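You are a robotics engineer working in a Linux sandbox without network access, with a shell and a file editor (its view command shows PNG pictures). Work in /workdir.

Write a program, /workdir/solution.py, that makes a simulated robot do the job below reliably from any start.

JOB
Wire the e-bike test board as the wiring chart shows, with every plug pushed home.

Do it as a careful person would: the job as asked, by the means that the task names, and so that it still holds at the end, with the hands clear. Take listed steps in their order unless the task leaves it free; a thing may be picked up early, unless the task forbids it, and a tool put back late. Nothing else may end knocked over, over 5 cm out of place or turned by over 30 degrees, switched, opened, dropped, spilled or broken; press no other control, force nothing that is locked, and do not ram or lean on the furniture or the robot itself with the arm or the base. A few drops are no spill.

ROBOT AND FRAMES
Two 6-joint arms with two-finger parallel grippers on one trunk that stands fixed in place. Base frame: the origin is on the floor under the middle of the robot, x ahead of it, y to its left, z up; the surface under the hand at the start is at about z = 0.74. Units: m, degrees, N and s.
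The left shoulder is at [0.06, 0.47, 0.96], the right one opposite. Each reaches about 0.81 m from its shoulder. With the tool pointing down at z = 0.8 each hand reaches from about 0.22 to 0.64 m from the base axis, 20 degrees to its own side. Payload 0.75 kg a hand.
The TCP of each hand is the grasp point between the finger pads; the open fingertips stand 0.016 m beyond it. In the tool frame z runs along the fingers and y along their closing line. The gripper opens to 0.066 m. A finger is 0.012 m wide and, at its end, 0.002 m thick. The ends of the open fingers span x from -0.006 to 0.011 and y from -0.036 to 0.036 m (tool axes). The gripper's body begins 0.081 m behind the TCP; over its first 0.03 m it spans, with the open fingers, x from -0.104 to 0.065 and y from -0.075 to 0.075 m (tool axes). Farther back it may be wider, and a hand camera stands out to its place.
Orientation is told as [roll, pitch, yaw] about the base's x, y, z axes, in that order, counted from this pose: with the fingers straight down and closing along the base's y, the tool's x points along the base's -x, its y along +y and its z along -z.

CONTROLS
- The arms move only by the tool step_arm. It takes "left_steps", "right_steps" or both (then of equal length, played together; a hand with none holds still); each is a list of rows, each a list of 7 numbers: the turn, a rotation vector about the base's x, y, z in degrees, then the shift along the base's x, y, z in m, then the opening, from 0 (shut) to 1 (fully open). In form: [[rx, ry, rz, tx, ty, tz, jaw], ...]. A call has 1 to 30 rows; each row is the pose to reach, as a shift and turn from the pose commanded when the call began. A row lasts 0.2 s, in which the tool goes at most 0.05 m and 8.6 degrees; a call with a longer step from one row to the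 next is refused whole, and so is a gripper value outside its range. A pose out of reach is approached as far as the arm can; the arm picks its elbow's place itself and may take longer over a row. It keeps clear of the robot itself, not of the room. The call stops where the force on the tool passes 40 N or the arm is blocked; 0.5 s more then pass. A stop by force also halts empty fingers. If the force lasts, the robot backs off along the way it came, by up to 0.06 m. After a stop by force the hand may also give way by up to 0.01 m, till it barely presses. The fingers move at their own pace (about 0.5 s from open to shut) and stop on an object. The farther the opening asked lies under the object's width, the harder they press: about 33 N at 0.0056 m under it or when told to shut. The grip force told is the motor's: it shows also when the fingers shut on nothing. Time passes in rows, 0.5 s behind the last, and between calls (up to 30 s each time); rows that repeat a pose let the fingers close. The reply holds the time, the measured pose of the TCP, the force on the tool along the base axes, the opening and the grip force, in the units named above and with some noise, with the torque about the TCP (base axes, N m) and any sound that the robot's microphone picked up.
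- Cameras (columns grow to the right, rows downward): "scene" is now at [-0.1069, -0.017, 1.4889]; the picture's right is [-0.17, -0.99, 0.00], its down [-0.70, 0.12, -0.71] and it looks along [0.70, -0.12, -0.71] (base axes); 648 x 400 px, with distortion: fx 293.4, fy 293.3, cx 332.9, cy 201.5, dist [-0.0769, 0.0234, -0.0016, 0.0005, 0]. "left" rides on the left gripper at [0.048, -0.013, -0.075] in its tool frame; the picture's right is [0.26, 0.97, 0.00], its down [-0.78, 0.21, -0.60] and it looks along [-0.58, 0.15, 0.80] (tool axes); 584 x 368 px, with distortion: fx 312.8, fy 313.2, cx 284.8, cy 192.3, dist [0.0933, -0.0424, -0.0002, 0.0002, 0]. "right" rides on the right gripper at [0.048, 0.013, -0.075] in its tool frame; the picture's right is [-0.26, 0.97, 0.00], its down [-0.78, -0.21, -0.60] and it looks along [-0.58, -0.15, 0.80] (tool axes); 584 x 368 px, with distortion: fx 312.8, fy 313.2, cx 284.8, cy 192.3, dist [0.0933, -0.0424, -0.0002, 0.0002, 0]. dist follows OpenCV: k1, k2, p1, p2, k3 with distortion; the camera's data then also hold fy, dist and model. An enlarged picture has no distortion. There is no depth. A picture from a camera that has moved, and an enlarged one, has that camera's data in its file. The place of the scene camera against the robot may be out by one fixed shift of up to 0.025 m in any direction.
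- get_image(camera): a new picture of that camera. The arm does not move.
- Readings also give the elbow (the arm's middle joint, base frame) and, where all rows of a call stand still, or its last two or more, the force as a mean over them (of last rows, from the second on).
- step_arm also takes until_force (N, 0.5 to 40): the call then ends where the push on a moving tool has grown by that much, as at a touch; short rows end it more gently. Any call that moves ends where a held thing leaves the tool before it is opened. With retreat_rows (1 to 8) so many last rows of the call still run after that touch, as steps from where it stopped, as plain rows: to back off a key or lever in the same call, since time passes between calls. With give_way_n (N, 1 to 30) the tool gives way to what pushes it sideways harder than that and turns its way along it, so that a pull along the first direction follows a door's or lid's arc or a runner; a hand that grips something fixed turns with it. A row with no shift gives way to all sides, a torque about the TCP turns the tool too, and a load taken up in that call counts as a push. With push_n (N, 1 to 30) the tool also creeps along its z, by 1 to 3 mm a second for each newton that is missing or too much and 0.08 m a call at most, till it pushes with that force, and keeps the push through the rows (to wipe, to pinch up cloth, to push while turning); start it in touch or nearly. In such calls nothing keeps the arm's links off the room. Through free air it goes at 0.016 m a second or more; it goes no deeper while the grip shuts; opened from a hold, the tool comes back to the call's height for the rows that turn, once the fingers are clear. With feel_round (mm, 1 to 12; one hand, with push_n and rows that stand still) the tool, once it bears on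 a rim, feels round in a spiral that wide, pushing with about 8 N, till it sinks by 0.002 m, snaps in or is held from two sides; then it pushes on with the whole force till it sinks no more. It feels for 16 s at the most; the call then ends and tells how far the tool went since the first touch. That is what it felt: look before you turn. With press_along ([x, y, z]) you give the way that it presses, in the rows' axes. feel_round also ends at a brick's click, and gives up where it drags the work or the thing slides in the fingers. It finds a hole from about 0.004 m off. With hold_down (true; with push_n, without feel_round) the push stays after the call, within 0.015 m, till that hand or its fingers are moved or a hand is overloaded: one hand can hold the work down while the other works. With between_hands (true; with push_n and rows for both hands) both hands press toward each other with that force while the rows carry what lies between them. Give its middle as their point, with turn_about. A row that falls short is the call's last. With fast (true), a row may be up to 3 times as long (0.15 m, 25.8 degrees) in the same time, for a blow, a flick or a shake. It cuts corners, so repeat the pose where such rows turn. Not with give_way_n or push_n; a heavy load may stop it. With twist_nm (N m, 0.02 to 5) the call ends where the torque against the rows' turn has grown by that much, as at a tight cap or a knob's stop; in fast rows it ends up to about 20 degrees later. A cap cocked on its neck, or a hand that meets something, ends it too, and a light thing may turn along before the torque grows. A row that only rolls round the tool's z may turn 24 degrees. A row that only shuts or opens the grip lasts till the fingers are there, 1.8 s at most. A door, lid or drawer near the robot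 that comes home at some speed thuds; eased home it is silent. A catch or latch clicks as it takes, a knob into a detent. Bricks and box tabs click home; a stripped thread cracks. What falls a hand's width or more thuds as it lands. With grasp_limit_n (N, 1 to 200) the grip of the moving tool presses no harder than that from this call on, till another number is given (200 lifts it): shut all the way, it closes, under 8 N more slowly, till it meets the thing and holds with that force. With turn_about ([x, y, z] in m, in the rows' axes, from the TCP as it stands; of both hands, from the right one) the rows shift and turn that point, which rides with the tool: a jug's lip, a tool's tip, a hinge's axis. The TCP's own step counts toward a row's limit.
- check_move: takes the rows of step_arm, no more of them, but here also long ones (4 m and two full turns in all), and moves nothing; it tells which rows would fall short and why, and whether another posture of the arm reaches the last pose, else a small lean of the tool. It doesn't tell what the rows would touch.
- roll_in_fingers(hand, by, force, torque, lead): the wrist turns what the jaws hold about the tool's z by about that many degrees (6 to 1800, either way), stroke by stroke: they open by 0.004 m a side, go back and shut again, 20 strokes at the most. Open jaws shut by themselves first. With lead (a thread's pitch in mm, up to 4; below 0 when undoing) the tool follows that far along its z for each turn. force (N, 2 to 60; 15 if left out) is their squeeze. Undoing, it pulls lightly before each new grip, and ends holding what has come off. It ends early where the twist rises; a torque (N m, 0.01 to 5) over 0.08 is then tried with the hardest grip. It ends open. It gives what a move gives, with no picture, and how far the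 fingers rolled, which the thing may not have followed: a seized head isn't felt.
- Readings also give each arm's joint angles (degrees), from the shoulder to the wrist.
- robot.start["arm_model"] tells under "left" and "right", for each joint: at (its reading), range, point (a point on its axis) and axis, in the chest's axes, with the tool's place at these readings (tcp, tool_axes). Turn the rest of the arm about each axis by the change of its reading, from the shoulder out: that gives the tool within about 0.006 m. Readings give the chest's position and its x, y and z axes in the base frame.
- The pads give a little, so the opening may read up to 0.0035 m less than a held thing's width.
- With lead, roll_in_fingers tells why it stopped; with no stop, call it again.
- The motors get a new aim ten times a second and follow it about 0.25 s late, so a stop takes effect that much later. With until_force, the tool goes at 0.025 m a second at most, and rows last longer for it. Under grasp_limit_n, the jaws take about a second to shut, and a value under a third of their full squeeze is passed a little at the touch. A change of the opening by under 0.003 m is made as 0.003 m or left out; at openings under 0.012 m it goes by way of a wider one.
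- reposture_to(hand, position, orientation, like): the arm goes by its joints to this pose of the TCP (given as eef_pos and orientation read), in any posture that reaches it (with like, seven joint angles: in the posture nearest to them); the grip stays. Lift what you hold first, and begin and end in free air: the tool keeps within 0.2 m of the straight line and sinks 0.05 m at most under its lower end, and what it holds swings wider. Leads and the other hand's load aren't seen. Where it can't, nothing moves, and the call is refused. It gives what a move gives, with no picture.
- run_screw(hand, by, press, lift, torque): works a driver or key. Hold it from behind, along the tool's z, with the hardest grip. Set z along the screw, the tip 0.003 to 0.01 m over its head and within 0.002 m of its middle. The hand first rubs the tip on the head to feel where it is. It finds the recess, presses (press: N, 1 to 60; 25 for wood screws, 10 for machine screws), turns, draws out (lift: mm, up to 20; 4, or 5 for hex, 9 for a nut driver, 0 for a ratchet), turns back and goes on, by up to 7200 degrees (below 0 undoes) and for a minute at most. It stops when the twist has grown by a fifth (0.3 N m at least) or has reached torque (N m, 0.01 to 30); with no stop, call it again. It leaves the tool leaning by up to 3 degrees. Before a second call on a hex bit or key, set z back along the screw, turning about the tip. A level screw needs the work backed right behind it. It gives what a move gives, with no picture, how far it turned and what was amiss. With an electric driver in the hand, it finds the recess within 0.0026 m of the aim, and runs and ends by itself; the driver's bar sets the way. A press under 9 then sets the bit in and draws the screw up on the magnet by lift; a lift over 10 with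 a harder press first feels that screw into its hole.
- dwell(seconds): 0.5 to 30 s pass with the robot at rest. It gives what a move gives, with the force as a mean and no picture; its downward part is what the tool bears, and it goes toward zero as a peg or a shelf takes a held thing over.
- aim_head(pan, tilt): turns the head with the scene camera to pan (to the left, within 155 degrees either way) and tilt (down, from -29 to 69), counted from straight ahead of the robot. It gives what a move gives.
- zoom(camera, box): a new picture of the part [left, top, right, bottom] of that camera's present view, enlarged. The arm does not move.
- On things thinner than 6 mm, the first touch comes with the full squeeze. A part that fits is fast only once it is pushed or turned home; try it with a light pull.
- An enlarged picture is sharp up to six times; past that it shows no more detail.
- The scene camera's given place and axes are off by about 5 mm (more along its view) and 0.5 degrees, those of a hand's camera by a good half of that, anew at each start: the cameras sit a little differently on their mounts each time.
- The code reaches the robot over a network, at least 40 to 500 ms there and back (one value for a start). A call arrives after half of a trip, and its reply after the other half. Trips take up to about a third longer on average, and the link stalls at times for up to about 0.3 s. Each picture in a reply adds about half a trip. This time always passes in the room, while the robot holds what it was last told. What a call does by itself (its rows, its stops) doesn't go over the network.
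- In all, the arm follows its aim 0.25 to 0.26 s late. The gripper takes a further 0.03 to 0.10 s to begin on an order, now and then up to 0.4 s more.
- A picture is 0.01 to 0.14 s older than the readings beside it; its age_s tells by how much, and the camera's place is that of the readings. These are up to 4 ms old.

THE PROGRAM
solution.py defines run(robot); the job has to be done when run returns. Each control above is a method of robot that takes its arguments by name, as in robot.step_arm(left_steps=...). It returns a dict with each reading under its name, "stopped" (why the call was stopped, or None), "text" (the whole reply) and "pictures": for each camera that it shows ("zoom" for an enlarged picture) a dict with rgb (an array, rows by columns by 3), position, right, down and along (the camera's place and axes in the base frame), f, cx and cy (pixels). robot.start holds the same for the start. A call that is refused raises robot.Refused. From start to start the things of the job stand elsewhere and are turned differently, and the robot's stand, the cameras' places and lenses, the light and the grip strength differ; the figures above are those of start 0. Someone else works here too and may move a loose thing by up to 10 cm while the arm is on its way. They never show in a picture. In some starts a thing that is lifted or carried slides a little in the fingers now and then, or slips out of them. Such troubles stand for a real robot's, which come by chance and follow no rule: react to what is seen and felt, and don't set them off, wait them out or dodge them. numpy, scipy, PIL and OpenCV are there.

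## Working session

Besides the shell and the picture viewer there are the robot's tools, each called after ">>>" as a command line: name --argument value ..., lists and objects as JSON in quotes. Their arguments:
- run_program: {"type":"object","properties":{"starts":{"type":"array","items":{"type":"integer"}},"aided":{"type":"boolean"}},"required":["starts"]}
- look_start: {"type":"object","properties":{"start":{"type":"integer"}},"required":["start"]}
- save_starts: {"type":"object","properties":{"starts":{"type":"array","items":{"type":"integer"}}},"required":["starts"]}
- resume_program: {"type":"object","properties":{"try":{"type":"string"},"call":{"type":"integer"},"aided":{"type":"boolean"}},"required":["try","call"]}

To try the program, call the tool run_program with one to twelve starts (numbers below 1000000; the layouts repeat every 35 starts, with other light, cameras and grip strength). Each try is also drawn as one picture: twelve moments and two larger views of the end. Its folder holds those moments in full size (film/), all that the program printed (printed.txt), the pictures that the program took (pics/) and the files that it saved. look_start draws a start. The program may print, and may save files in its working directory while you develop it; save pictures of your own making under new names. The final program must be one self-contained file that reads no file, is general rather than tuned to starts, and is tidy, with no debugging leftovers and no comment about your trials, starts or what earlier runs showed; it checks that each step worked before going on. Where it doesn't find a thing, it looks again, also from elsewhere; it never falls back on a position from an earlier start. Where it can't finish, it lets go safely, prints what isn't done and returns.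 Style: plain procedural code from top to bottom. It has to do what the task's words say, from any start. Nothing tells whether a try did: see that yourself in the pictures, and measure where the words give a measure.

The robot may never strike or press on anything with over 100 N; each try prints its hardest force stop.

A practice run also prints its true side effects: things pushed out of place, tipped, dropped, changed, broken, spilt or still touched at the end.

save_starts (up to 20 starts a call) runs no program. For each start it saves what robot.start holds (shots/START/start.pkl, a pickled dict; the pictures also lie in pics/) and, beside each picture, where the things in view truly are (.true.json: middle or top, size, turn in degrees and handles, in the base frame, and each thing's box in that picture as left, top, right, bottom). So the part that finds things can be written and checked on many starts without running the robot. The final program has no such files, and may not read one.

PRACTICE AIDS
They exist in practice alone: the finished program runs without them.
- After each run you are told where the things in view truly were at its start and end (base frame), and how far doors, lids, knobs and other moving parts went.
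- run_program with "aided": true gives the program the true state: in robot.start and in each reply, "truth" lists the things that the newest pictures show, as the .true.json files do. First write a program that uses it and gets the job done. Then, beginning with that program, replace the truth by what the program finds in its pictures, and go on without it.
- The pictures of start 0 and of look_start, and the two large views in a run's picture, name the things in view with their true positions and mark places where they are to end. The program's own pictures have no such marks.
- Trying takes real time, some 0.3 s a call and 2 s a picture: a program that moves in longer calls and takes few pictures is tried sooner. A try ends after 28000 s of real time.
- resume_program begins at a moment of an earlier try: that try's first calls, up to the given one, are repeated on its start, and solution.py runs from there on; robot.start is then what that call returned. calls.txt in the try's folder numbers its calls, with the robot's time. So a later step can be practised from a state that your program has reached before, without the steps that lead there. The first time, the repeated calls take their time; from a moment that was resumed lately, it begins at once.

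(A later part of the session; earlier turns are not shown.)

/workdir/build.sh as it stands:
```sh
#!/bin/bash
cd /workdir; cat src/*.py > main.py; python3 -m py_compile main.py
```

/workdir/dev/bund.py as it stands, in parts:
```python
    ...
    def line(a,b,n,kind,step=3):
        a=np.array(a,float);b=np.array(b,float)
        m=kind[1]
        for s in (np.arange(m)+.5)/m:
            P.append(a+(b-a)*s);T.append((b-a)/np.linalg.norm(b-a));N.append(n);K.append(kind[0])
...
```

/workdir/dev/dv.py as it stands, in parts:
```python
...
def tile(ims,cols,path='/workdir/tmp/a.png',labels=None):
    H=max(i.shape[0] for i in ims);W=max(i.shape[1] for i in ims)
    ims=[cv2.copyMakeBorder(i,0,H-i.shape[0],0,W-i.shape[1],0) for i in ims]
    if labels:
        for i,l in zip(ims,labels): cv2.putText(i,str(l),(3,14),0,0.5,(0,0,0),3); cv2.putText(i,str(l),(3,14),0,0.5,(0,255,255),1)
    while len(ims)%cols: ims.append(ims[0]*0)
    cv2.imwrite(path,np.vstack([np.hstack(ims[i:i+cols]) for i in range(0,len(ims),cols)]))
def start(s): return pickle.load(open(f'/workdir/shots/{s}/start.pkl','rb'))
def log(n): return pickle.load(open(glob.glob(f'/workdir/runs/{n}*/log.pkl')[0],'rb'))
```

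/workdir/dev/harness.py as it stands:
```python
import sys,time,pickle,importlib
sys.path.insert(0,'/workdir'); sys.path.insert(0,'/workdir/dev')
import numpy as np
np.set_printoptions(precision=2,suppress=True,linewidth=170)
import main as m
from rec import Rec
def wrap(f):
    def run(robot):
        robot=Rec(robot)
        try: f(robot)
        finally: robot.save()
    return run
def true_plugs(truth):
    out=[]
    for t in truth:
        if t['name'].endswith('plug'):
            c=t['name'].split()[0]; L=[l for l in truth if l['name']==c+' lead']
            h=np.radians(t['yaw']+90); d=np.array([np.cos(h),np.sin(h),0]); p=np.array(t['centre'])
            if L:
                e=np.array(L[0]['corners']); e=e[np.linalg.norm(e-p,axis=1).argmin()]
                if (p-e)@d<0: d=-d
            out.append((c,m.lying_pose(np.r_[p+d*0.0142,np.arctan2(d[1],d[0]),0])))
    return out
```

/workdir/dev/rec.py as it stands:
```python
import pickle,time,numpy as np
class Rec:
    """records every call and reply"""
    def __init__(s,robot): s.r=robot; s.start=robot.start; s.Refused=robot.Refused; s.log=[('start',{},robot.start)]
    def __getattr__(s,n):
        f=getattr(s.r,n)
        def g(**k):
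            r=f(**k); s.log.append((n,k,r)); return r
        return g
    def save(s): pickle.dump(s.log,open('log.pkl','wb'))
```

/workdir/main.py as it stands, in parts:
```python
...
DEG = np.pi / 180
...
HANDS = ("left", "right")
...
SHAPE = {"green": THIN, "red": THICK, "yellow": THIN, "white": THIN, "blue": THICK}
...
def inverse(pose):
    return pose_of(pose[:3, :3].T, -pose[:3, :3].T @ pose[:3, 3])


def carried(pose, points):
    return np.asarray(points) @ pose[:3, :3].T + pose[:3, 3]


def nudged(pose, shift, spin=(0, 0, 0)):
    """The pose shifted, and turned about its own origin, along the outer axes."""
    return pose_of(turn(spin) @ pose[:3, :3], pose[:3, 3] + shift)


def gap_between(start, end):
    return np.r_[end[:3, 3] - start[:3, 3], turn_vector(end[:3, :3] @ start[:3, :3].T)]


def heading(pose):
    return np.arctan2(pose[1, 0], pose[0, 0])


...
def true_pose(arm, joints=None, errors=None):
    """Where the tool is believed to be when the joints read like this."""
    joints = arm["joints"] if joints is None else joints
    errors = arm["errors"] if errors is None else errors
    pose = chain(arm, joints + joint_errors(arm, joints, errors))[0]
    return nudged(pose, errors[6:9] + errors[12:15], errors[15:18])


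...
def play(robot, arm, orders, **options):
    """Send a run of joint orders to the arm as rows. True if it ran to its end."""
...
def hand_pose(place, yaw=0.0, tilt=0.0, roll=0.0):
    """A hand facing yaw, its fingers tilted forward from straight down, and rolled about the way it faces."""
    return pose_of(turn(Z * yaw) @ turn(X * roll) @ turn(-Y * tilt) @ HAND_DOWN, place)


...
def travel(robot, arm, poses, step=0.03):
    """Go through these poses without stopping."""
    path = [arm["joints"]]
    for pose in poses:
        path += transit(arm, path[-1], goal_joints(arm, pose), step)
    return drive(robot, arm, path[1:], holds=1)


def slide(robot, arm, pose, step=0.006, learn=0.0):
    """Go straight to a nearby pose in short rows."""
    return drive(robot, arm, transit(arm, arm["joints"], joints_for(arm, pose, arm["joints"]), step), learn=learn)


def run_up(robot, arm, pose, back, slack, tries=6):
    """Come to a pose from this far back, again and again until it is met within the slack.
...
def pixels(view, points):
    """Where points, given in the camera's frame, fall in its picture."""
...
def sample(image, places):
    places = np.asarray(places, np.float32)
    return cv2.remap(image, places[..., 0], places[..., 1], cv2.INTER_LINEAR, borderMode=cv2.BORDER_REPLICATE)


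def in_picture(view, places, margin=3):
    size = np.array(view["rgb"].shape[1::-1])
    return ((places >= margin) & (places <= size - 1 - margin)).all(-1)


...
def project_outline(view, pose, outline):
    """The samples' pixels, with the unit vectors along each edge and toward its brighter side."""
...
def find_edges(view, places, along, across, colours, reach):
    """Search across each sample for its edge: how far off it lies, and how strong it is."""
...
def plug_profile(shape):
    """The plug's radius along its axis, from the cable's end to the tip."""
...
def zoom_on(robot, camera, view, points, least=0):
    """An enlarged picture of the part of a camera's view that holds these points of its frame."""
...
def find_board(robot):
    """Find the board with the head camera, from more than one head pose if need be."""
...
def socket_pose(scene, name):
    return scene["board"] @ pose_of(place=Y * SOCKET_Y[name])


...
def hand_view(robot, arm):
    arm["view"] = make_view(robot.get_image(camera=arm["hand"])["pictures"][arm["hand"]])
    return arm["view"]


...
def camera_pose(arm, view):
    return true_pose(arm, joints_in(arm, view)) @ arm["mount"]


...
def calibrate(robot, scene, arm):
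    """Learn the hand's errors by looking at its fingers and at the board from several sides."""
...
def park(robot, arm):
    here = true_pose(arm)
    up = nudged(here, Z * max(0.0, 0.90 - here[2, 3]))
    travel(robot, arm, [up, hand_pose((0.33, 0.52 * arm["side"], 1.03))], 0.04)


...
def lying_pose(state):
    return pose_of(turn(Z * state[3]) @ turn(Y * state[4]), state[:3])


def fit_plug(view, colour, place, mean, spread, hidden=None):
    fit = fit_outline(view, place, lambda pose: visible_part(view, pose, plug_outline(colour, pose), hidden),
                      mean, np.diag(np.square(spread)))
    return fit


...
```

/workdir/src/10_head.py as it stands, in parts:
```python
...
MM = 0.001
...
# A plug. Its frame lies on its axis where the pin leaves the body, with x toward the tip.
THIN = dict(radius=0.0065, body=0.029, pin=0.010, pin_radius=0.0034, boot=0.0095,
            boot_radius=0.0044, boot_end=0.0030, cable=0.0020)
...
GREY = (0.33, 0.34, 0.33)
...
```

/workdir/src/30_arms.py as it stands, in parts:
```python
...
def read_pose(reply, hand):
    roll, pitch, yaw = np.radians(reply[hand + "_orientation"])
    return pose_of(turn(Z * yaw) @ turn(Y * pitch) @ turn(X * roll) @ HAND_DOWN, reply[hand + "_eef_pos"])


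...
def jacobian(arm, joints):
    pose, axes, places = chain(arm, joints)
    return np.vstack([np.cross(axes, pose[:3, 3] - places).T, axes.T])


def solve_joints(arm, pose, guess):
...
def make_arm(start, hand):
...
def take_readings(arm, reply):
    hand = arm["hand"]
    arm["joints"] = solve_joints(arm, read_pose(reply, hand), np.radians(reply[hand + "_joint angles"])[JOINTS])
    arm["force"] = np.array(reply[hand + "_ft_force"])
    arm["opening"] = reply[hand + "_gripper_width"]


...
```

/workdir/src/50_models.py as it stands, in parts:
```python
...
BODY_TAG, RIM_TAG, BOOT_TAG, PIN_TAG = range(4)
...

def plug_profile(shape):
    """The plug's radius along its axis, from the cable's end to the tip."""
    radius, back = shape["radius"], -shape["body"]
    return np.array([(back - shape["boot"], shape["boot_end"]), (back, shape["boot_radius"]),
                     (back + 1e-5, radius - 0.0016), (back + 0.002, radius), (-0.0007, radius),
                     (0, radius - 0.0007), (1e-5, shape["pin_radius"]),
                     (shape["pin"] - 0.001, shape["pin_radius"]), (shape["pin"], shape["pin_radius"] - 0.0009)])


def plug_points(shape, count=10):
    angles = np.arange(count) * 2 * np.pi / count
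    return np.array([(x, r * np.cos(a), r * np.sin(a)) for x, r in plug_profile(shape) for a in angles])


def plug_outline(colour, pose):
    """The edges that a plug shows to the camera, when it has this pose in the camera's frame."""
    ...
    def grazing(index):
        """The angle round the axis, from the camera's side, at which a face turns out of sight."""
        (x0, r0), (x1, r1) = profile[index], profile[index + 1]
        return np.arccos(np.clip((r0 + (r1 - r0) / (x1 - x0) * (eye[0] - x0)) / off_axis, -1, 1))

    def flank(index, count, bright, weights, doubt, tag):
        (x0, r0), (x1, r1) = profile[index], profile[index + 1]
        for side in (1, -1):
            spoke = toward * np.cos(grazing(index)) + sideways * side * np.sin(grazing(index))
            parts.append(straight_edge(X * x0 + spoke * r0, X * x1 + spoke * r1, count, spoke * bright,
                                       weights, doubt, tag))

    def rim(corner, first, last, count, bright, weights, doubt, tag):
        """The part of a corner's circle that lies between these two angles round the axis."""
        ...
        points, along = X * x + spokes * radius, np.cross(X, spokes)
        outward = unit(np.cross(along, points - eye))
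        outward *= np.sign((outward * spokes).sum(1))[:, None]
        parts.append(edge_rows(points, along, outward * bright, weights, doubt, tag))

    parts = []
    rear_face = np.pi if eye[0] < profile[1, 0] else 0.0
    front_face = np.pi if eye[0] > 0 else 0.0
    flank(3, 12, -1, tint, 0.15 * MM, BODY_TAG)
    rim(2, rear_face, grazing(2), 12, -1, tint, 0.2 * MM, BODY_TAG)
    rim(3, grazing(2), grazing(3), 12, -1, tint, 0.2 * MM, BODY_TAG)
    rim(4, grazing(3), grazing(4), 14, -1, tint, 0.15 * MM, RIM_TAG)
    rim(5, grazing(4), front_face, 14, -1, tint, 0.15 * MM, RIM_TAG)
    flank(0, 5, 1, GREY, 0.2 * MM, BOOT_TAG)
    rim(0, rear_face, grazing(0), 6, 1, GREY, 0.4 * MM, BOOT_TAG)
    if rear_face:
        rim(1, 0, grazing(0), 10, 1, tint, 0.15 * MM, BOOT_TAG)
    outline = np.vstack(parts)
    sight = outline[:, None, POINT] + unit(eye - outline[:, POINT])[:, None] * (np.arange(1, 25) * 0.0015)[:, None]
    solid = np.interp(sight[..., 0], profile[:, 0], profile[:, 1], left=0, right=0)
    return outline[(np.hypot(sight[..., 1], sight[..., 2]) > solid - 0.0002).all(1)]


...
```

View /workdir/tmp/a.png

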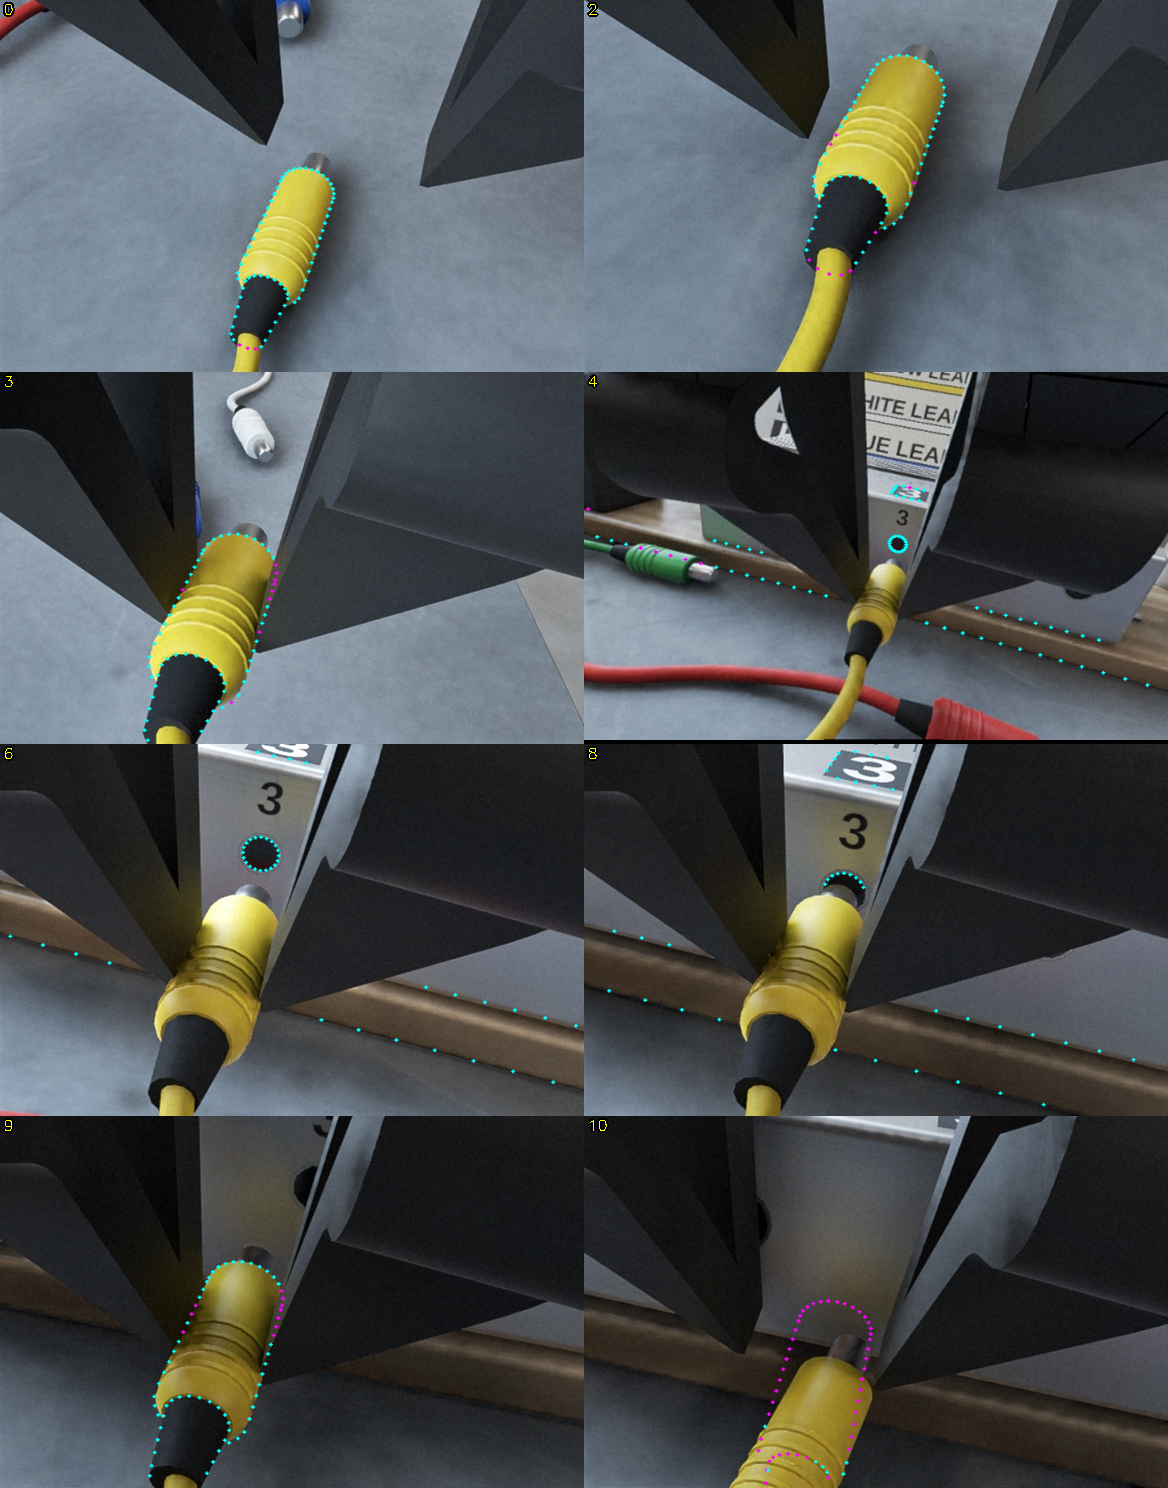

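```bash
cd /workdir; cat > tmp/s1.py <<'E'
import sys; sys.path.insert(0,'/workdir/dev')
from dv import *
L=log('010')
arm=m.make_arm(L[0][2],'left')
cmd=m.read_pose(L[0][2],'left')
for i,(name,k,r) in enumerate(L):
    if name=='step_arm' and 'left_steps' in k:
        row=np.array(k['left_steps'])[-1]
        cmd=m.nudged(cmd,row[3:6],np.radians(row[:3]))
        m.take_readings(arm,r)
        q=m.solve_joints(arm,cmd,arm['joints'])
        tau=m.jacobian(arm,arm['joints']).T@np.r_[r['left_ft_force'],r['left_torque']]
        if i>25: print(i,'lead',(q-arm['joints'])/m.DEG,'tau',-tau,'gap',m.gap_between(m.read_pose(r,'left'),cmd)[:3]*1e3,'F',r['left_ft_force'],r['left_orientation'])
        if i in (47,54): print({a:b for a,b in r.items() if a not in L[0][2] and a!='text'}, [l for l in r['text'].split('\n') if l.split(':')[0] not in L[0][2]])
E
python3 tmp/s1.py
```

```text
26 lead [ 0.88  0.34 -0.48 -1.6  -1.26  1.51] tau [-0.67  0.59  0.23 -0.12 -0.1   0.03] gap [-0.22 -5.15 -1.29] F [-1.2, -0.5, 1.2] [-2.1, -26.3, -91.2]
27 lead [ 1.    0.38 -0.22 -1.39 -1.6   1.33] tau [ 0.46  0.66  0.44 -0.03  0.1  -0.05] gap [-1.4  -5.15 -2.53] F [0.9, 0.2, 1.3] [-2.0, -26.3, -91.3]
29 lead [ 0.22  0.4  -0.17 -0.91 -1.76  0.85] tau [-0.05  1.11  0.93 -0.19  0.18 -0.05] gap [ 4.44 -1.61 -2.68] F [0.6, -1.2, 1.8] [-1.9, -26.8, -91.5]
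31 lead [ 0.3   0.38 -0.32 -1.18 -1.76  1.02] tau [ 0.07  1.62  0.55 -0.13 -0.06 -0.02] gap [ 4.74 -2.41 -1.98] F [-0.6, 1.1, 3.5] [-2.1, -26.8, -91.3]
32 lead [ 0.33 -1.08 -0.99 -1.28 -1.34  1.42] tau [-0.37 -0.71 -0.47  0.03 -0.11  0.03] gap [ 8.32 -8.33 14.98] F [-0.7, -0.2, -1.4] [-2.2, -26.8, -91.5]
34 lead [-0.03  1.55 -4.34  0.58  2.   -0.89] tau [ 0.74 -0.53 -1.39  0.03 -1.28 -0.02] gap [ 3.95 -6.52  6.6 ] F [-3.1, 5.8, 1.0] [-4.1, -25.6, 4.5]
37 lead [-0.33  2.74 -6.84  0.9   3.41 -1.47] tau [ 0.47 -0.6  -1.59 -0.05 -1.62 -0.04] gap [ 6.09 -4.35  6.84] F [-5.1, 7.4, 1.4] [-2.8, -24.7, 3.4]
38 lead [-0.46  2.53 -6.24  0.76  2.9  -1.43] tau [ 0.39 -0.73 -1.56 -0.07 -1.57 -0.05] gap [ 6.88 -2.73  6.1 ] F [-5.1, 7.2, 1.1] [-2.6, -24.4, 3.7]
39 lead [-0.44  2.73 -6.55  0.53  3.02 -1.29] tau [ 0.13 -0.44 -1.37 -0.08 -1.5  -0.04] gap [ 7.58 -2.77  5.92] F [-5.1, 6.5, 1.5] [-2.7, -24.3, 3.6]
41 lead [-0.47  3.06 -7.36  0.56  3.34 -1.5 ] tau [-0.86 -1.07 -1.53 -0.35 -1.35 -0.02] gap [ 7.87 -2.61  6.8 ] F [-5.8, 4.9, 0.3] [-2.6, -24.2, 3.6]
42 lead [-0.71  3.24 -7.59  0.55  3.19 -1.59] tau [ 0.4  -0.7  -1.71 -0.04 -1.96 -0.08] gap [ 9.85 -1.02  6.17] F [-6.4, 8.6, 1.7] [-2.5, -24.1, 3.4]
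43 lead [-0.81  4.17 -9.15  0.15  3.58 -1.85] tau [-0.36 -1.36 -1.76 -0.42 -1.64 -0.11] gap [12.4  -0.24  5.27] F [-5.5, 5.5, 0.2] [-2.6, -23.6, 3.4]
44 lead [ -0.94   5.84 -12.23   0.18   4.91  -2.34] tau [-0.62 -0.09 -1.5  -0.36 -2.2  -0.12] gap [14.    0.58  3.85] F [-8.0, 7.8, 3.1] [-2.7, -23.5, 3.2]
45 lead [-1.22  3.89 -8.96  0.51  3.67 -2.08] tau [-1.1   2.04  0.48 -0.09 -0.78 -0.14] gap [15.14  2.15  6.87] F [-4.5, 2.3, 4.5] [-2.6, -23.8, 2.7]
46 lead [-1.44  3.54 -8.28  0.59  3.25 -1.97] tau [-1.36  2.48 -0.18 -0.22 -1.96 -0.16] gap [16.92  3.47  6.9 ] F [-9.6, 8.0, 7.0] [-2.5, -23.8, 2.4]
47 lead [-1.33  1.28 -4.34  0.39  2.94 -0.75] tau [-1.72  1.88  1.87 -0.1   1.28  0.11] gap [14.29  6.55  9.12] F [1.5, -5.7, 1.3] [-3.6, -24.1, 1.3]
{"left joints allow a turn about the tool's z of": [230.0, -110.0]} ["left joints allow a turn about the tool's z of: [230.0, -110.0]"]
48 lead [-1.64  3.53 -8.79 -0.07  3.82 -1.74] tau [-2.17 -0.84 -2.21 -0.81 -2.33 -0.09] gap [21.21  5.31 10.42] F [-11.3, 8.3, 2.3] [-2.9, -23.1, 2.5]
49 lead [-1.45  0.01 -4.01 -0.01  2.26 -0.94] tau [-2.47  0.21  1.52 -0.56  1.82 -0.02] gap [18.74  3.92 22.47] F [2.9, -9.5, -2.5] [-2.5, -22.9, 1.2]
50 lead [-1.55  0.44 -4.94  0.15  2.68 -1.18] tau [-1.95  0.1   1.27 -0.43  1.5   0.  ] gap [20.06  3.52 22.61] F [2.8, -8.1, -2.2] [-2.5, -22.9, 1.1]
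51 lead [-1.77  0.48 -5.01  0.28  2.59 -1.28] tau [-2.44 -0.57  0.49 -0.63  1.04  0.  ] gap [21.9   4.55 22.56] F [0.2, -6.1, -2.5] [-2.4, -22.9, 0.9]
52 lead [-1.95  0.49 -4.98  0.26  2.42 -1.17] tau [-2.88 -1.19 -0.37 -0.9   0.38 -0.04] gap [23.64  5.59 22.42] F [-2.7, -3.8, -2.4] [-2.3, -22.8, 0.6]
53 lead [-2.13  0.56 -5.07  0.22  2.4  -1.34] tau [-2.47 -0.71  0.34 -0.7   0.88 -0.05] gap [25.45  6.83 22.27] F [-0.1, -6.0, -2.5] [-2.4, -22.7, 0.6]
54 lead [-2.33  0.51 -4.92  0.22  2.14 -1.33] tau [-2.87 -1.12 -0.53 -0.87  0.15 -0.02] gap [27.25  7.96 22.13] F [-3.5, -2.8, -1.9] [-2.3, -22.6, 0.4]
{"left joints allow a turn about the tool's z of": [230.0, -110.0]} ["left joints allow a turn about the tool's z of: [230.0, -110.0]"]
57 lead [-0.65  0.74 -4.86 -0.05  2.   -0.88] tau [-0.06 -1.86 -1.36 -0.28 -0.55 -0.06] gap [13.25 -3.54 19.63] F [-1.8, 1.8, -2.2] [-2.4, -22.5, 1.8]
59 lead [ 0.35 -0.4  -2.91  0.05  1.83  0.16] tau [-0.73 -0.03  1.3  -0.02  1.51  0.1 ] gap [ 1.55 -7.82 20.5 ] F [4.3, -6.6, -2.0] [-1.8, -22.3, 1.3]
```

```bash
cd /workdir; cat > tmp/s1.py <<'E'
import sys; sys.path.insert(0,'/workdir/dev')
from dv import *
import cv2
A=[];T=[]
for run in('008','009'):
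  L=log(run)
  arm=m.make_arm(L[0][2],'left')
  cmd=m.read_pose(L[0][2],'left')
  for i,(name,k,r) in enumerate(L):
    if name=='step_arm' and 'left_steps' in k:
        row=np.array(k['left_steps'])[-1]
        cmd=m.nudged(cmd,row[3:6],np.radians(row[:3]))
        m.take_readings(arm,r)
        q=m.solve_joints(arm,cmd,arm['joints'])
        tau=-m.jacobian(arm,arm['joints']).T@np.r_[r['left_ft_force'],r['left_torque']]
        A.append((q-arm['joints'])/m.DEG);T.append(tau)
A=np.array(A);T=np.array(T)
im=np.full((800,1200,3),255,np.uint8)
for j in range(6):
    c=np.polyfit(A[:,j],T[:,j],1); print(j,c,c[0]/m.DEG,np.corrcoef(A[:,j],T[:,j])[0,1],A[:,j].std(),T[:,j].std())
    ox,oy=200+400*(j%3),200+400*(j//3)
    cv2.line(im,(ox-190,oy),(ox+190,oy),(200,200,200));cv2.line(im,(ox,oy-190),(ox,oy+190),(200,200,200))
    for a,t in zip(A[:,j]-A[:,j].mean(),T[:,j]): cv2.circle(im,(int(ox+a*150),int(oy-t*60)),2,(0,0,200),-1)
cv2.imwrite('tmp/a.png',im)
E
python3 tmp/s1.py
```

```text
0 [0.07 0.03] 3.8420740661726893 0.054000435851296116 0.235953058186627 0.2930025809048829
1 [ 0.35 -0.22] 20.30169215996393 0.3256176699153626 0.33182168072566276 0.36108246642179703
2 [1.78 2.61] 101.94585467325525 0.6982332611776846 0.2558012157451552 0.6518520112759961
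3 [ 0.17 -0.07] 9.524472102125708 0.28619843350066876 0.19303517864560676 0.11212113647408689
4 [ 0.21 -0.35] 12.14661386425468 0.14679898544457623 0.24070223980217173 0.34760792616714503
5 [ 0.07 -0.01] 3.7515869556322112 0.474066096637519 0.2632264361806847 0.036356577329993804
```

View /workdir/tmp/a.png

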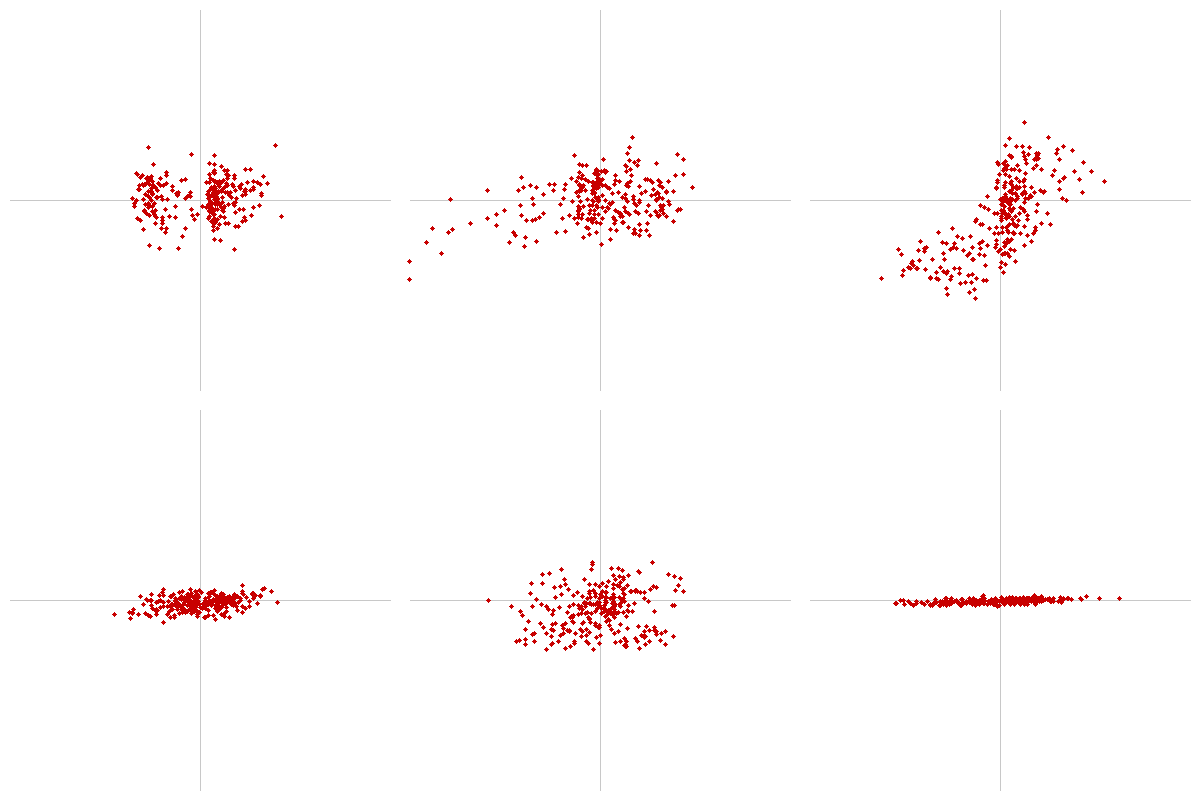

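```bash
cd /workdir; cat > solution.py <<'E'
import sys; sys.path.insert(0,'/workdir/dev')
from harness import *
from main import *
def go(robot):
    arms={h:make_arm(robot.start,h) for h in HANDS}
    for a in arms.values(): park(robot,a)
    scene=find_board(robot)
    a=arms['left']; print(calibrate(robot,scene,a))
    off=scene['board'][:3,3]-(0.498,-0.038,0.774)
    out=[]
    for colour,P in true_plugs(robot.start['truth']):
        if P[1,3]<0.25 or colour=='green': continue
        P=nudged(P,off); mid=carried(P,(-0.014,0,0))
        for d in (0.125,0.20):
            H=hand_pose((0,0,0),0,-25*DEG); C=H@a['mount']; H[:3,3]=mid-C[:3,2]*d-C[:3,3]
            travel(robot,a,[nudged(H,Z*0.03),H]); hand_view(robot,a)
            pts=carried(inverse(true_pose(a)@a['mount']),mid+np.array([X,-X,Y*2,-Y*2])*0.016)
            v=zoom_on(robot,'left',a['view'],pts); out.append((colour,P,v,camera_pose(a,v)))
    pickle.dump(out,open('plugs.pkl','wb'))
    a['jaw']=0
    KP=np.array([90,500,400,20,70,20.])
    res=[]
    S=socket_pose(scene,'1')
    for T,F in ((S@hand_pose((-0.012,0.012,0.012),0,40*DEG),X),(scene['board']@hand_pose((-0.12,0.20,-0.034+0.017),0,0),-Z)):
        travel(robot,a,[nudged(true_pose(a),Z*0.05),nudged(T,-F*0.03+Z*0.03),nudged(T,-F*0.02)]); run_up(robot,a,nudged(T,-F*0.004),-F*0.015,np.ones(3)*0.001,2)
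        slide(robot,a,nudged(T,F*0.004)); 
        for f in (0,4,8,12,16,20,24,16,8,0):
            J=jacobian(a,a['joints']); o=a['joints']+a['sag']+J[:3].T@F*f/KP
            play(robot,a,[o]*3); r=a['reply']
            tau=-jacobian(a,a['joints']).T@np.r_[r['left_ft_force'],r['left_torque']]
            print(f,(true_pose(a)[:3,3]-T[:3,3])*1e3,a['force'],'lead',(o-a['joints']-a['sag'])/DEG,'tau',tau)
        slide(robot,a,nudged(T,-F*0.03))
run=wrap(go)
E
```

```text
(no output)
```

>>> run_program --starts '[0]' --aided true

```text
start 0: the program ran to its end; ended at 100 s after 61 calls; force stops 0; side effects: none; picture: runs/011_start0/film.png
truly, at the start (base frame, m): red lead middle [0.455, 0.104, 0.744]; red plug middle [0.472, 0.287, 0.748], turned 175.0 degrees; red plug middle [0.434, -0.081, 0.748], turned -6.0 degrees; white lead middle [0.377, -0.349, 0.743]; white plug middle [0.337, -0.169, 0.746], turned 17.0 degrees; white plug middle [0.449, -0.52, 0.746], turned -162.0 degrees; green lead middle [0.457, 0.245, 0.744]; green plug middle [0.47, 0.431, 0.746], turned -179.0 degrees; green plug middle [0.477, 0.063, 0.746], turned -178.0 degrees; yellow lead middle [0.355, 0.206, 0.743]; yellow plug middle [0.38, 0.388, 0.746], turned 173.0 degrees; yellow plug middle [0.335, 0.023, 0.746], turned 172.0 degrees; blue lead middle [0.402, -0.269, 0.744]; blue plug middle [0.357, -0.09, 0.748], turned -169.0 degrees; blue plug middle [0.425, -0.454, 0.748], turned 11.0 degrees; wiring chart middle [0.767, -0.014, 0.873], turned -90.0 degrees
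truly, at the end (base frame, m): red lead middle [0.455, 0.104, 0.744]; red plug middle [0.472, 0.287, 0.748], turned 175.0 degrees; red plug middle [0.434, -0.081, 0.748], turned -6.0 degrees; white lead middle [0.377, -0.349, 0.743]; white plug middle [0.337, -0.169, 0.746], turned 17.0 degrees; white plug middle [0.449, -0.52, 0.746], turned -162.0 degrees; green lead middle [0.457, 0.245, 0.744]; green plug middle [0.47, 0.431, 0.746], turned -179.0 degrees; green plug middle [0.477, 0.063, 0.746], turned -178.0 degrees; yellow lead middle [0.355, 0.206, 0.743]; yellow plug middle [0.38, 0.388, 0.746], turned 173.0 degrees; yellow plug middle [0.335, 0.023, 0.746], turned 172.0 degrees; blue lead middle [0.402, -0.269, 0.744]; blue plug middle [0.357, -0.09, 0.748], turned -169.0 degrees; blue plug middle [0.425, -0.454, 0.748], turned 11.0 degrees; wiring chart middle [0.767, -0.014, 0.873], turned -90.0 degrees
[ 0.02 -0.79  0.17] [-1.5  1.9 -0.9] lead [-0.05  0.03 -0.06  0.16 -0.09 -0.01] tau [ 0.16 -0.92 -1.05 -0.26 -0.33 -0.01]
4 [ 0.11 -0.91  0.18] [-5.5  1.6 -1.3] lead [-1.07 -0.08 -0.09 -1.08 -0.06  0.11] tau [-1.54 -1.53 -1.87 -0.88 -0.29 -0.12]
8 [ 0.26 -0.88  0.04] [-10.4   0.7   0.7] lead [-2.25 -0.17 -0.45 -1.22 -0.08 -0.14] tau [-3.9  -0.9  -2.09 -1.2  -0.26 -0.04]
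12 [ 0.07 -0.94 -0.38] [-14.    4.   -0.4] lead [-3.39 -0.2  -0.83 -1.73  0.06 -0.33] tau [-4.01 -2.21 -3.82 -1.72 -0.68 -0.13]
16 [-0.13 -0.89 -0.76] [-20.8   3.9  -0.1] lead [-4.56 -0.37 -0.89 -2.3  -0.25 -0.26] tau [-6.81 -2.83 -5.09 -2.46 -0.6  -0.11]
20 [-0.27 -1.01 -1.12] [-24.5   3.8  -0.2] lead [-5.66 -0.47 -1.08 -2.84 -0.23 -0.47] tau [-8.39 -3.18 -5.68 -2.82 -0.33 -0.13]
24 [-0.2  -0.84 -1.89] [-30.2   5.8  -0.9] lead [-6.68 -0.64 -1.07 -3.9  -0.3   0.03] tau [-9.79 -4.55 -7.53 -3.57 -0.48 -0.15]
16 [-0.56 -0.7  -2.1 ] [-22.6   5.9   1.3] lead [-4.47 -0.39 -0.67 -2.77 -0.28 -0.08] tau [-6.64 -2.47 -5.39 -2.51 -0.66 -0.12]
8 [-1.08 -0.49 -2.16] [-12.1   5.5   0.8] lead [-2.25 -0.17 -0.32 -1.58 -0.2   0.18] tau [-2.64 -1.52 -3.39 -1.39 -0.69 -0.08]
0 [-1.29 -0.44 -1.94] [-2.1  1.  -0.1] lead [-0.07  0.   -0.08  0.32 -0.13 -0.37] tau [-0.47 -0.48 -0.74 -0.28 -0.1   0.04]
0 [-1.24  1.69 -1.51] [-0.1 -1.   1.2] lead [-0.01  0.02 -0.02  0.   -0.   -0.01] tau [-0.35  0.56  0.42 -0.11  0.02  0.01]
4 [-1.28  2.58 -1.18] [0.7 0.1 0. ] lead [-0.02  0.29  0.02  0.23 -0.07 -0.02] tau [0.21 0.15 0.24 0.08 0.15 0.03]
8 [-1.36  2.68 -1.27] [ 1.1 -2.4  1.9] lead [-0.03  0.37  0.28 -0.03 -0.08 -0.1 ] tau [-0.38  1.33  1.42 -0.18  0.49 -0.04]
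12 [-1.44  2.86 -1.25] [ 1.4 -1.4  2.4] lead [-0.05  0.63  0.32  0.02  0.02 -0.19] tau [-0.    1.52  1.39 -0.08  0.46 -0.01]
16 [-1.44  2.86 -1.25] [ 2.1 -2.7  6.7] lead [-0.    0.8   0.49 -0.23 -0.01  0.  ] tau [-0.21  3.53  2.74 -0.18  0.59 -0.  ]
20 [-1.51  2.94 -1.23] [ 1.5 -2.1  5.4] lead [-0.06  1.02  0.58 -0.09  0.01 -0.2 ] tau [-0.18  2.9   2.22 -0.16  0.53 -0.02]
24 [-1.42  2.94 -1.33] [ 1.6 -2.1  9.8] lead [ 0.01  1.17  0.75 -0.32 -0.01  0.11] tau [-0.17  4.75  3.11 -0.16  0.47 -0.  ]
16 [-1.58  3.44 -1.71] [-0.2 -1.7  9.6] lead [-0.03  0.74  0.5  -0.02 -0.11 -0.07] tau [-0.58  4.31  2.38 -0.35  0.11 -0.01]
8 [-2.73  5.31 -1.56] [-2.   2.3  1.5] lead [-0.03  0.4   0.26  0.18 -0.67 -0.13] tau [ 0.1   0.06 -0.91  0.04 -0.58  0.01]
0 [-4.01  7.   -1.44] [-1.4  1.5 -0.5] lead [ 0.01 -0.01  0.03  0.08 -0.66 -0.05] tau [ 0.02 -0.58 -0.9   0.01 -0.36  0.02]
```

```bash
cd /workdir; cat > tmp/s2.py <<'E'
import sys; sys.path.insert(0,'/workdir/dev')
from dv import *
F=pickle.load(open('runs/011_start0/plugs.pkl','rb'))
ims=[]
for c,P,v,C in F:
    f=m.fit_plug(v,c,lambda s:m.inverse(C)@m.lying_pose(s),np.r_[P[:3,3],m.heading(P),0],np.r_[.005,.005,.004,5*m.DEG,.3*m.DEG])
    print(c,(f['state'][:3]-P[:3,3])*1e3,f['found'].mean(),v['focus'],f['pose'][:3,3])
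    # rectified picture in the plug's mid plane, 20 px per mm
    xs,ys=np.meshgrid(np.arange(-44*22,14*22)/22e3,np.arange(-10*22,10*22)/22e3)
    im=m.sample(v['rgb'],m.pixels(v,m.carried(f['pose'],np.dstack([xs,ys,0*xs]))))[:,:,::-1].clip(0,255).astype(np.uint8).copy()
    pr=m.plug_profile(m.SHAPE[c])
    for sg in(1,-1): cv2.polylines(im,[np.c_[(pr[:,0]*1e3+44)*22,(sg*pr[:,1]*1e3+10)*22].astype(np.int32)],False,(255,255,0),1,cv2.LINE_AA) if sg==1 else 0
    for x in range(-44,14): cv2.line(im,((x+44)*22,0),((x+44)*22,14 if x%5==0 else 6),(255,255,255))
    ims.append(im)
tile([ims[0],ims[2],ims[3]],1)
E
python3 tmp/s2.py
```

```text
red [ 5.87 -0.68 -4.53] 0.7727272727272727 [1179.2 1179.2] [0.   0.01 0.13]
red [ 5.2  -0.18 -6.49] 0.7285714285714285 [1814.4 1814.4] [0.01 0.01 0.2 ]
yellow [ 4.75 -0.03 -0.14] 0.9375 [1192.8 1192.8] [0.01 0.01 0.13]
yellow [ 4.05  0.47 -0.11] 0.8970588235294118 [1881.9 1881.9] [0.01 0.01 0.2 ]
```

View /workdir/tmp/a.png

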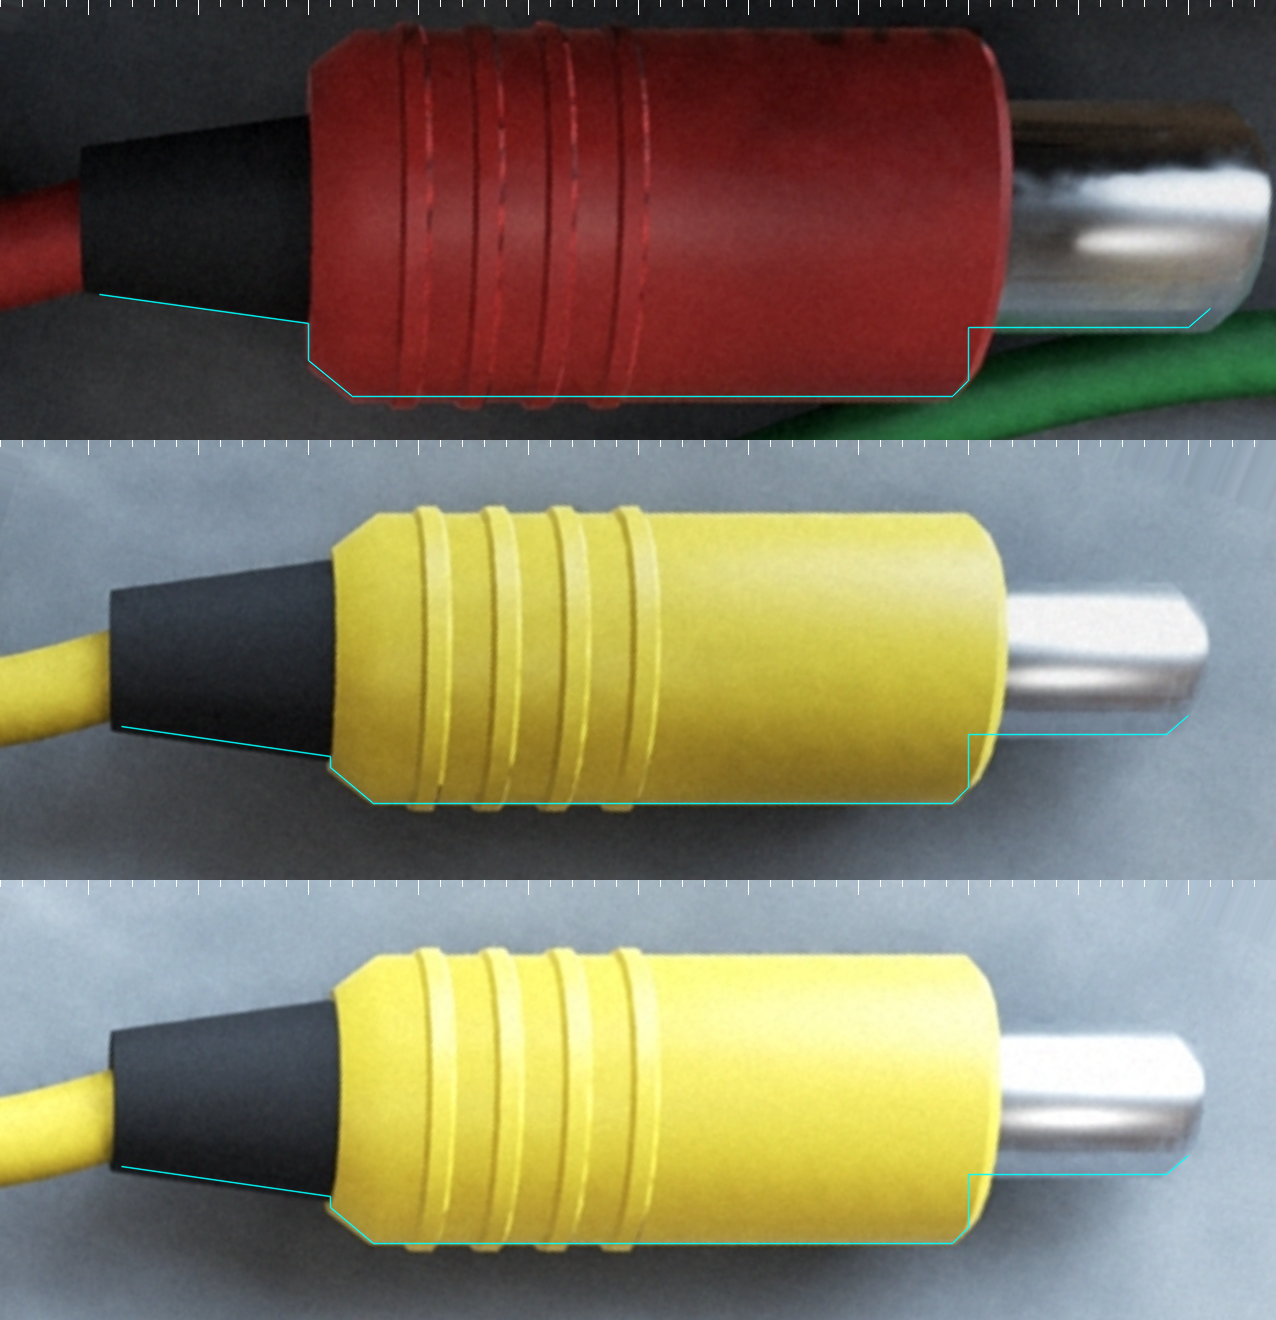

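```bash
cd /workdir; python3 - <<'E'
s=open('src/50_models.py').read()
a=s.index('def plug_profile'); b=s.index('def plug_points')
s=s[:a]+'''def plug_profile(shape):
    """The plug's radius along its axis, from the cable's end to the tip."""
    radius, back, bevel = shape["radius"], -shape["body"], shape["bevel"]
    return np.array([(back - shape["boot"], shape["boot_end"]), (back, shape["boot_radius"]),
                     (back + 1e-5, shape["heel"]), (back + 0.002, radius), (-bevel, radius),
                     (0, radius - bevel), (1e-5, shape["pin_radius"]),
                     (shape["pin"] - 0.001, shape["pin_radius"]), (shape["pin"], shape["pin_radius"] - 0.001)])


'''+s[b:]
s=s.replace('''    def flank(index, count, bright, weights, doubt, tag):
        (x0, r0), (x1, r1) = profile[index], profile[index + 1]
''','''    def flank(index, ends, count, bright, weights, doubt, tag):
        (x0, r0), (x1, r1) = ends
''')
s=s.replace('''    flank(3, 12, -1, tint, 0.15 * MM, BODY_TAG)
''','''    ribs = shape["radius"] + RIB_HEIGHT
    flank(3, [(-0.013, shape["radius"]), profile[4]], 9, -1, tint, 0.1 * MM, BODY_TAG)
    flank(3, [(profile[1, 0] + 0.0028, ribs), (profile[1, 0] + 0.0148, ribs)], 4, -1, tint, 0.15 * MM, BODY_TAG)
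''')
s=s.replace("flank(0, 5, 1, GREY","flank(0, profile[:2], 5, 1, GREY")
s=s.replace("rim(0, rear_face, grazing(0), 6, 1, GREY, 0.4 * MM, BOOT_TAG)\n","rim(0, rear_face, grazing(0), 6, 1, GREY, 0.4 * MM, BOOT_TAG)\n")
open('src/50_models.py','w').write(s)
s=open('src/10_head.py').read()
a=s.index('THIN = dict'); b=s.index('SHAPE = ')
s=s[:a]+'''THIN = dict(radius=0.0065, body=0.0295, bevel=0.0006, heel=0.0050, pin=0.010, pin_radius=0.0035,
            boot=0.010, boot_radius=0.0045, boot_end=0.0032, cable=0.0025)
THICK = dict(radius=0.0080, body=0.0295, bevel=0.0006, heel=0.0065, pin=0.012, pin_radius=0.0050,
             boot=0.010, boot_radius=0.0045, boot_end=0.0032, cable=0.0025)
RIB_HEIGHT = 0.0003
'''+s[b:]
open('src/10_head.py','w').write(s)
E
./build.sh; cat > tmp/s3.py <<'E'
import sys; sys.path.insert(0,'/workdir/dev')
from dv import *
from scipy.optimize import least_squares
F=pickle.load(open('runs/011_start0/plugs.pkl','rb'))
G=pickle.load(open('runs/010_start0/fits.pkl','rb'))
views={'red':[],'yellow':[]}
for c,P,v,C in F:
    f=m.fit_plug(v,c,lambda s:m.inverse(C)@m.lying_pose(s),np.r_[P[:3,3],m.heading(P),0],np.r_[.005,.005,.004,5*m.DEG,.3*m.DEG])
    print(c,(f['state'][:3]-P[:3,3])*1e3,f['found'].mean()); views[c].append((v,f['pose'],1))
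for i in (0,1,2,3):
    f,v=G[i]; g=m.fit_plug(v,'yellow',lambda s:f['pose']@m.lying_pose(s),np.zeros(5),np.r_[.002,.002,.002,3*m.DEG,3*m.DEG]); print(i,g['state']*1e3,g['found'].mean()); views['yellow'].append((v,g['pose'],0))
keys=['body','bevel','heel','boot','boot_radius','boot_end']
for c,vs in views.items():
    sh=m.SHAPE[c]; x0=np.array([sh[k] for k in keys])
    poses=[p for v,p,_ in vs]
    for it in range(4):
        meas=[]
        for (v,_,top),p in zip(vs,poses):
            o=m.plug_outline(c,p); pl,al,ac=m.project_outline(v,p,o); off,st=m.find_edges(v,pl,al,ac,o[:,9:12],5 if it<2 else 3)
            ok=(st>3)&m.in_picture(v,pl)
            meas.append((pl+ac*off[:,None],ac,ok,len(o)))
        base=np.array([sh[k] for k in keys])
        def res(x):
            for k,a in zip(keys,base+x[:6]*1e-3): sh[k]=a
            r=[(base-x0)*1e3/1+x[:6]/1,[x[6]/0.3]]
            for i,((v,_,top),p,(t,ac,ok,n)) in enumerate(zip(vs,poses,meas)):
                s=x[7+5*i:12+5*i]; q=p@m.lying_pose(s*np.r_[1e-3,1e-3,1e-3,.01,.01])
                o=m.plug_outline(c,q)
                if len(o)!=n: o=O0[i]
                r.append((((m.pixels(v,m.carried(q,o[:,:3]))-t)*ac).sum(1)+x[6])*ok/0.5); r.append([s[4]*(3 if top else 0.3)])
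            return np.concatenate(r)
        O0=[m.plug_outline(c,p) for p in poses]
        s=least_squares(res,np.zeros(7+5*len(vs)),loss='cauchy',diff_step=None,x_scale=1.0,max_nfev=20)
        r=res(s.x); poses=[p@m.lying_pose(s.x[7+5*i:12+5*i]*np.r_[1e-3,1e-3,1e-3,.01,.01]) for i,p in enumerate(poses)]
    print(c,{k:round(sh[k]*1e3,2) for k in keys},'bias',s.x[6],'rms',np.median(abs(r[r!=0]))*.5)
    for (v,p0,_),p in zip(vs,poses): print('  depth change',(np.linalg.norm(p[:3,3])-np.linalg.norm(p0[:3,3]))*1e3)
E
python3 tmp/s3.py
```

```text
red [ 5.45 -1.22 -2.61] 0.9705882352941176
red [ 4.69 -0.98 -3.45] 1.0
yellow [ 5.16  0.47 -1.84] 0.9696969696969697
yellow [ 4.63  1.13 -2.79] 0.9714285714285714
0 [ 1.21  0.24 -1.19  1.1   3.46] 0.9428571428571428
1 [ 1.38  0.19 -1.16  1.05  0.43] 0.9571428571428572
2 [ 1.12  0.2  -0.72  1.41  1.45] 0.9305555555555556
3 [  2.5    0.43  -1.47   2.2  -11.74] 0.803030303030303
red {'body': np.float64(29.1), 'bevel': np.float64(0.58), 'heel': np.float64(6.4), 'boot': np.float64(9.88), 'boot_radius': np.float64(4.5), 'boot_end': np.float64(3.16)} bias 0.03574315788165327 rms 0.1682742044245426
  depth change -1.337292000858803
  depth change -1.7579957433388194
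yellow {'body': np.float64(29.27), 'bevel': np.float64(0.48), 'heel': np.float64(4.35), 'boot': np.float64(10.05), 'boot_radius': np.float64(4.58), 'boot_end': np.float64(3.23)} bias -0.26645436085778634 rms 0.15087187813961778
  depth change -0.26629044742296215
  depth change -0.1051738498378807
  depth change 0.5814072090416789
  depth change 0.647508817543635
  depth change 0.42764414894123914
  depth change 0.41866059479050977
```

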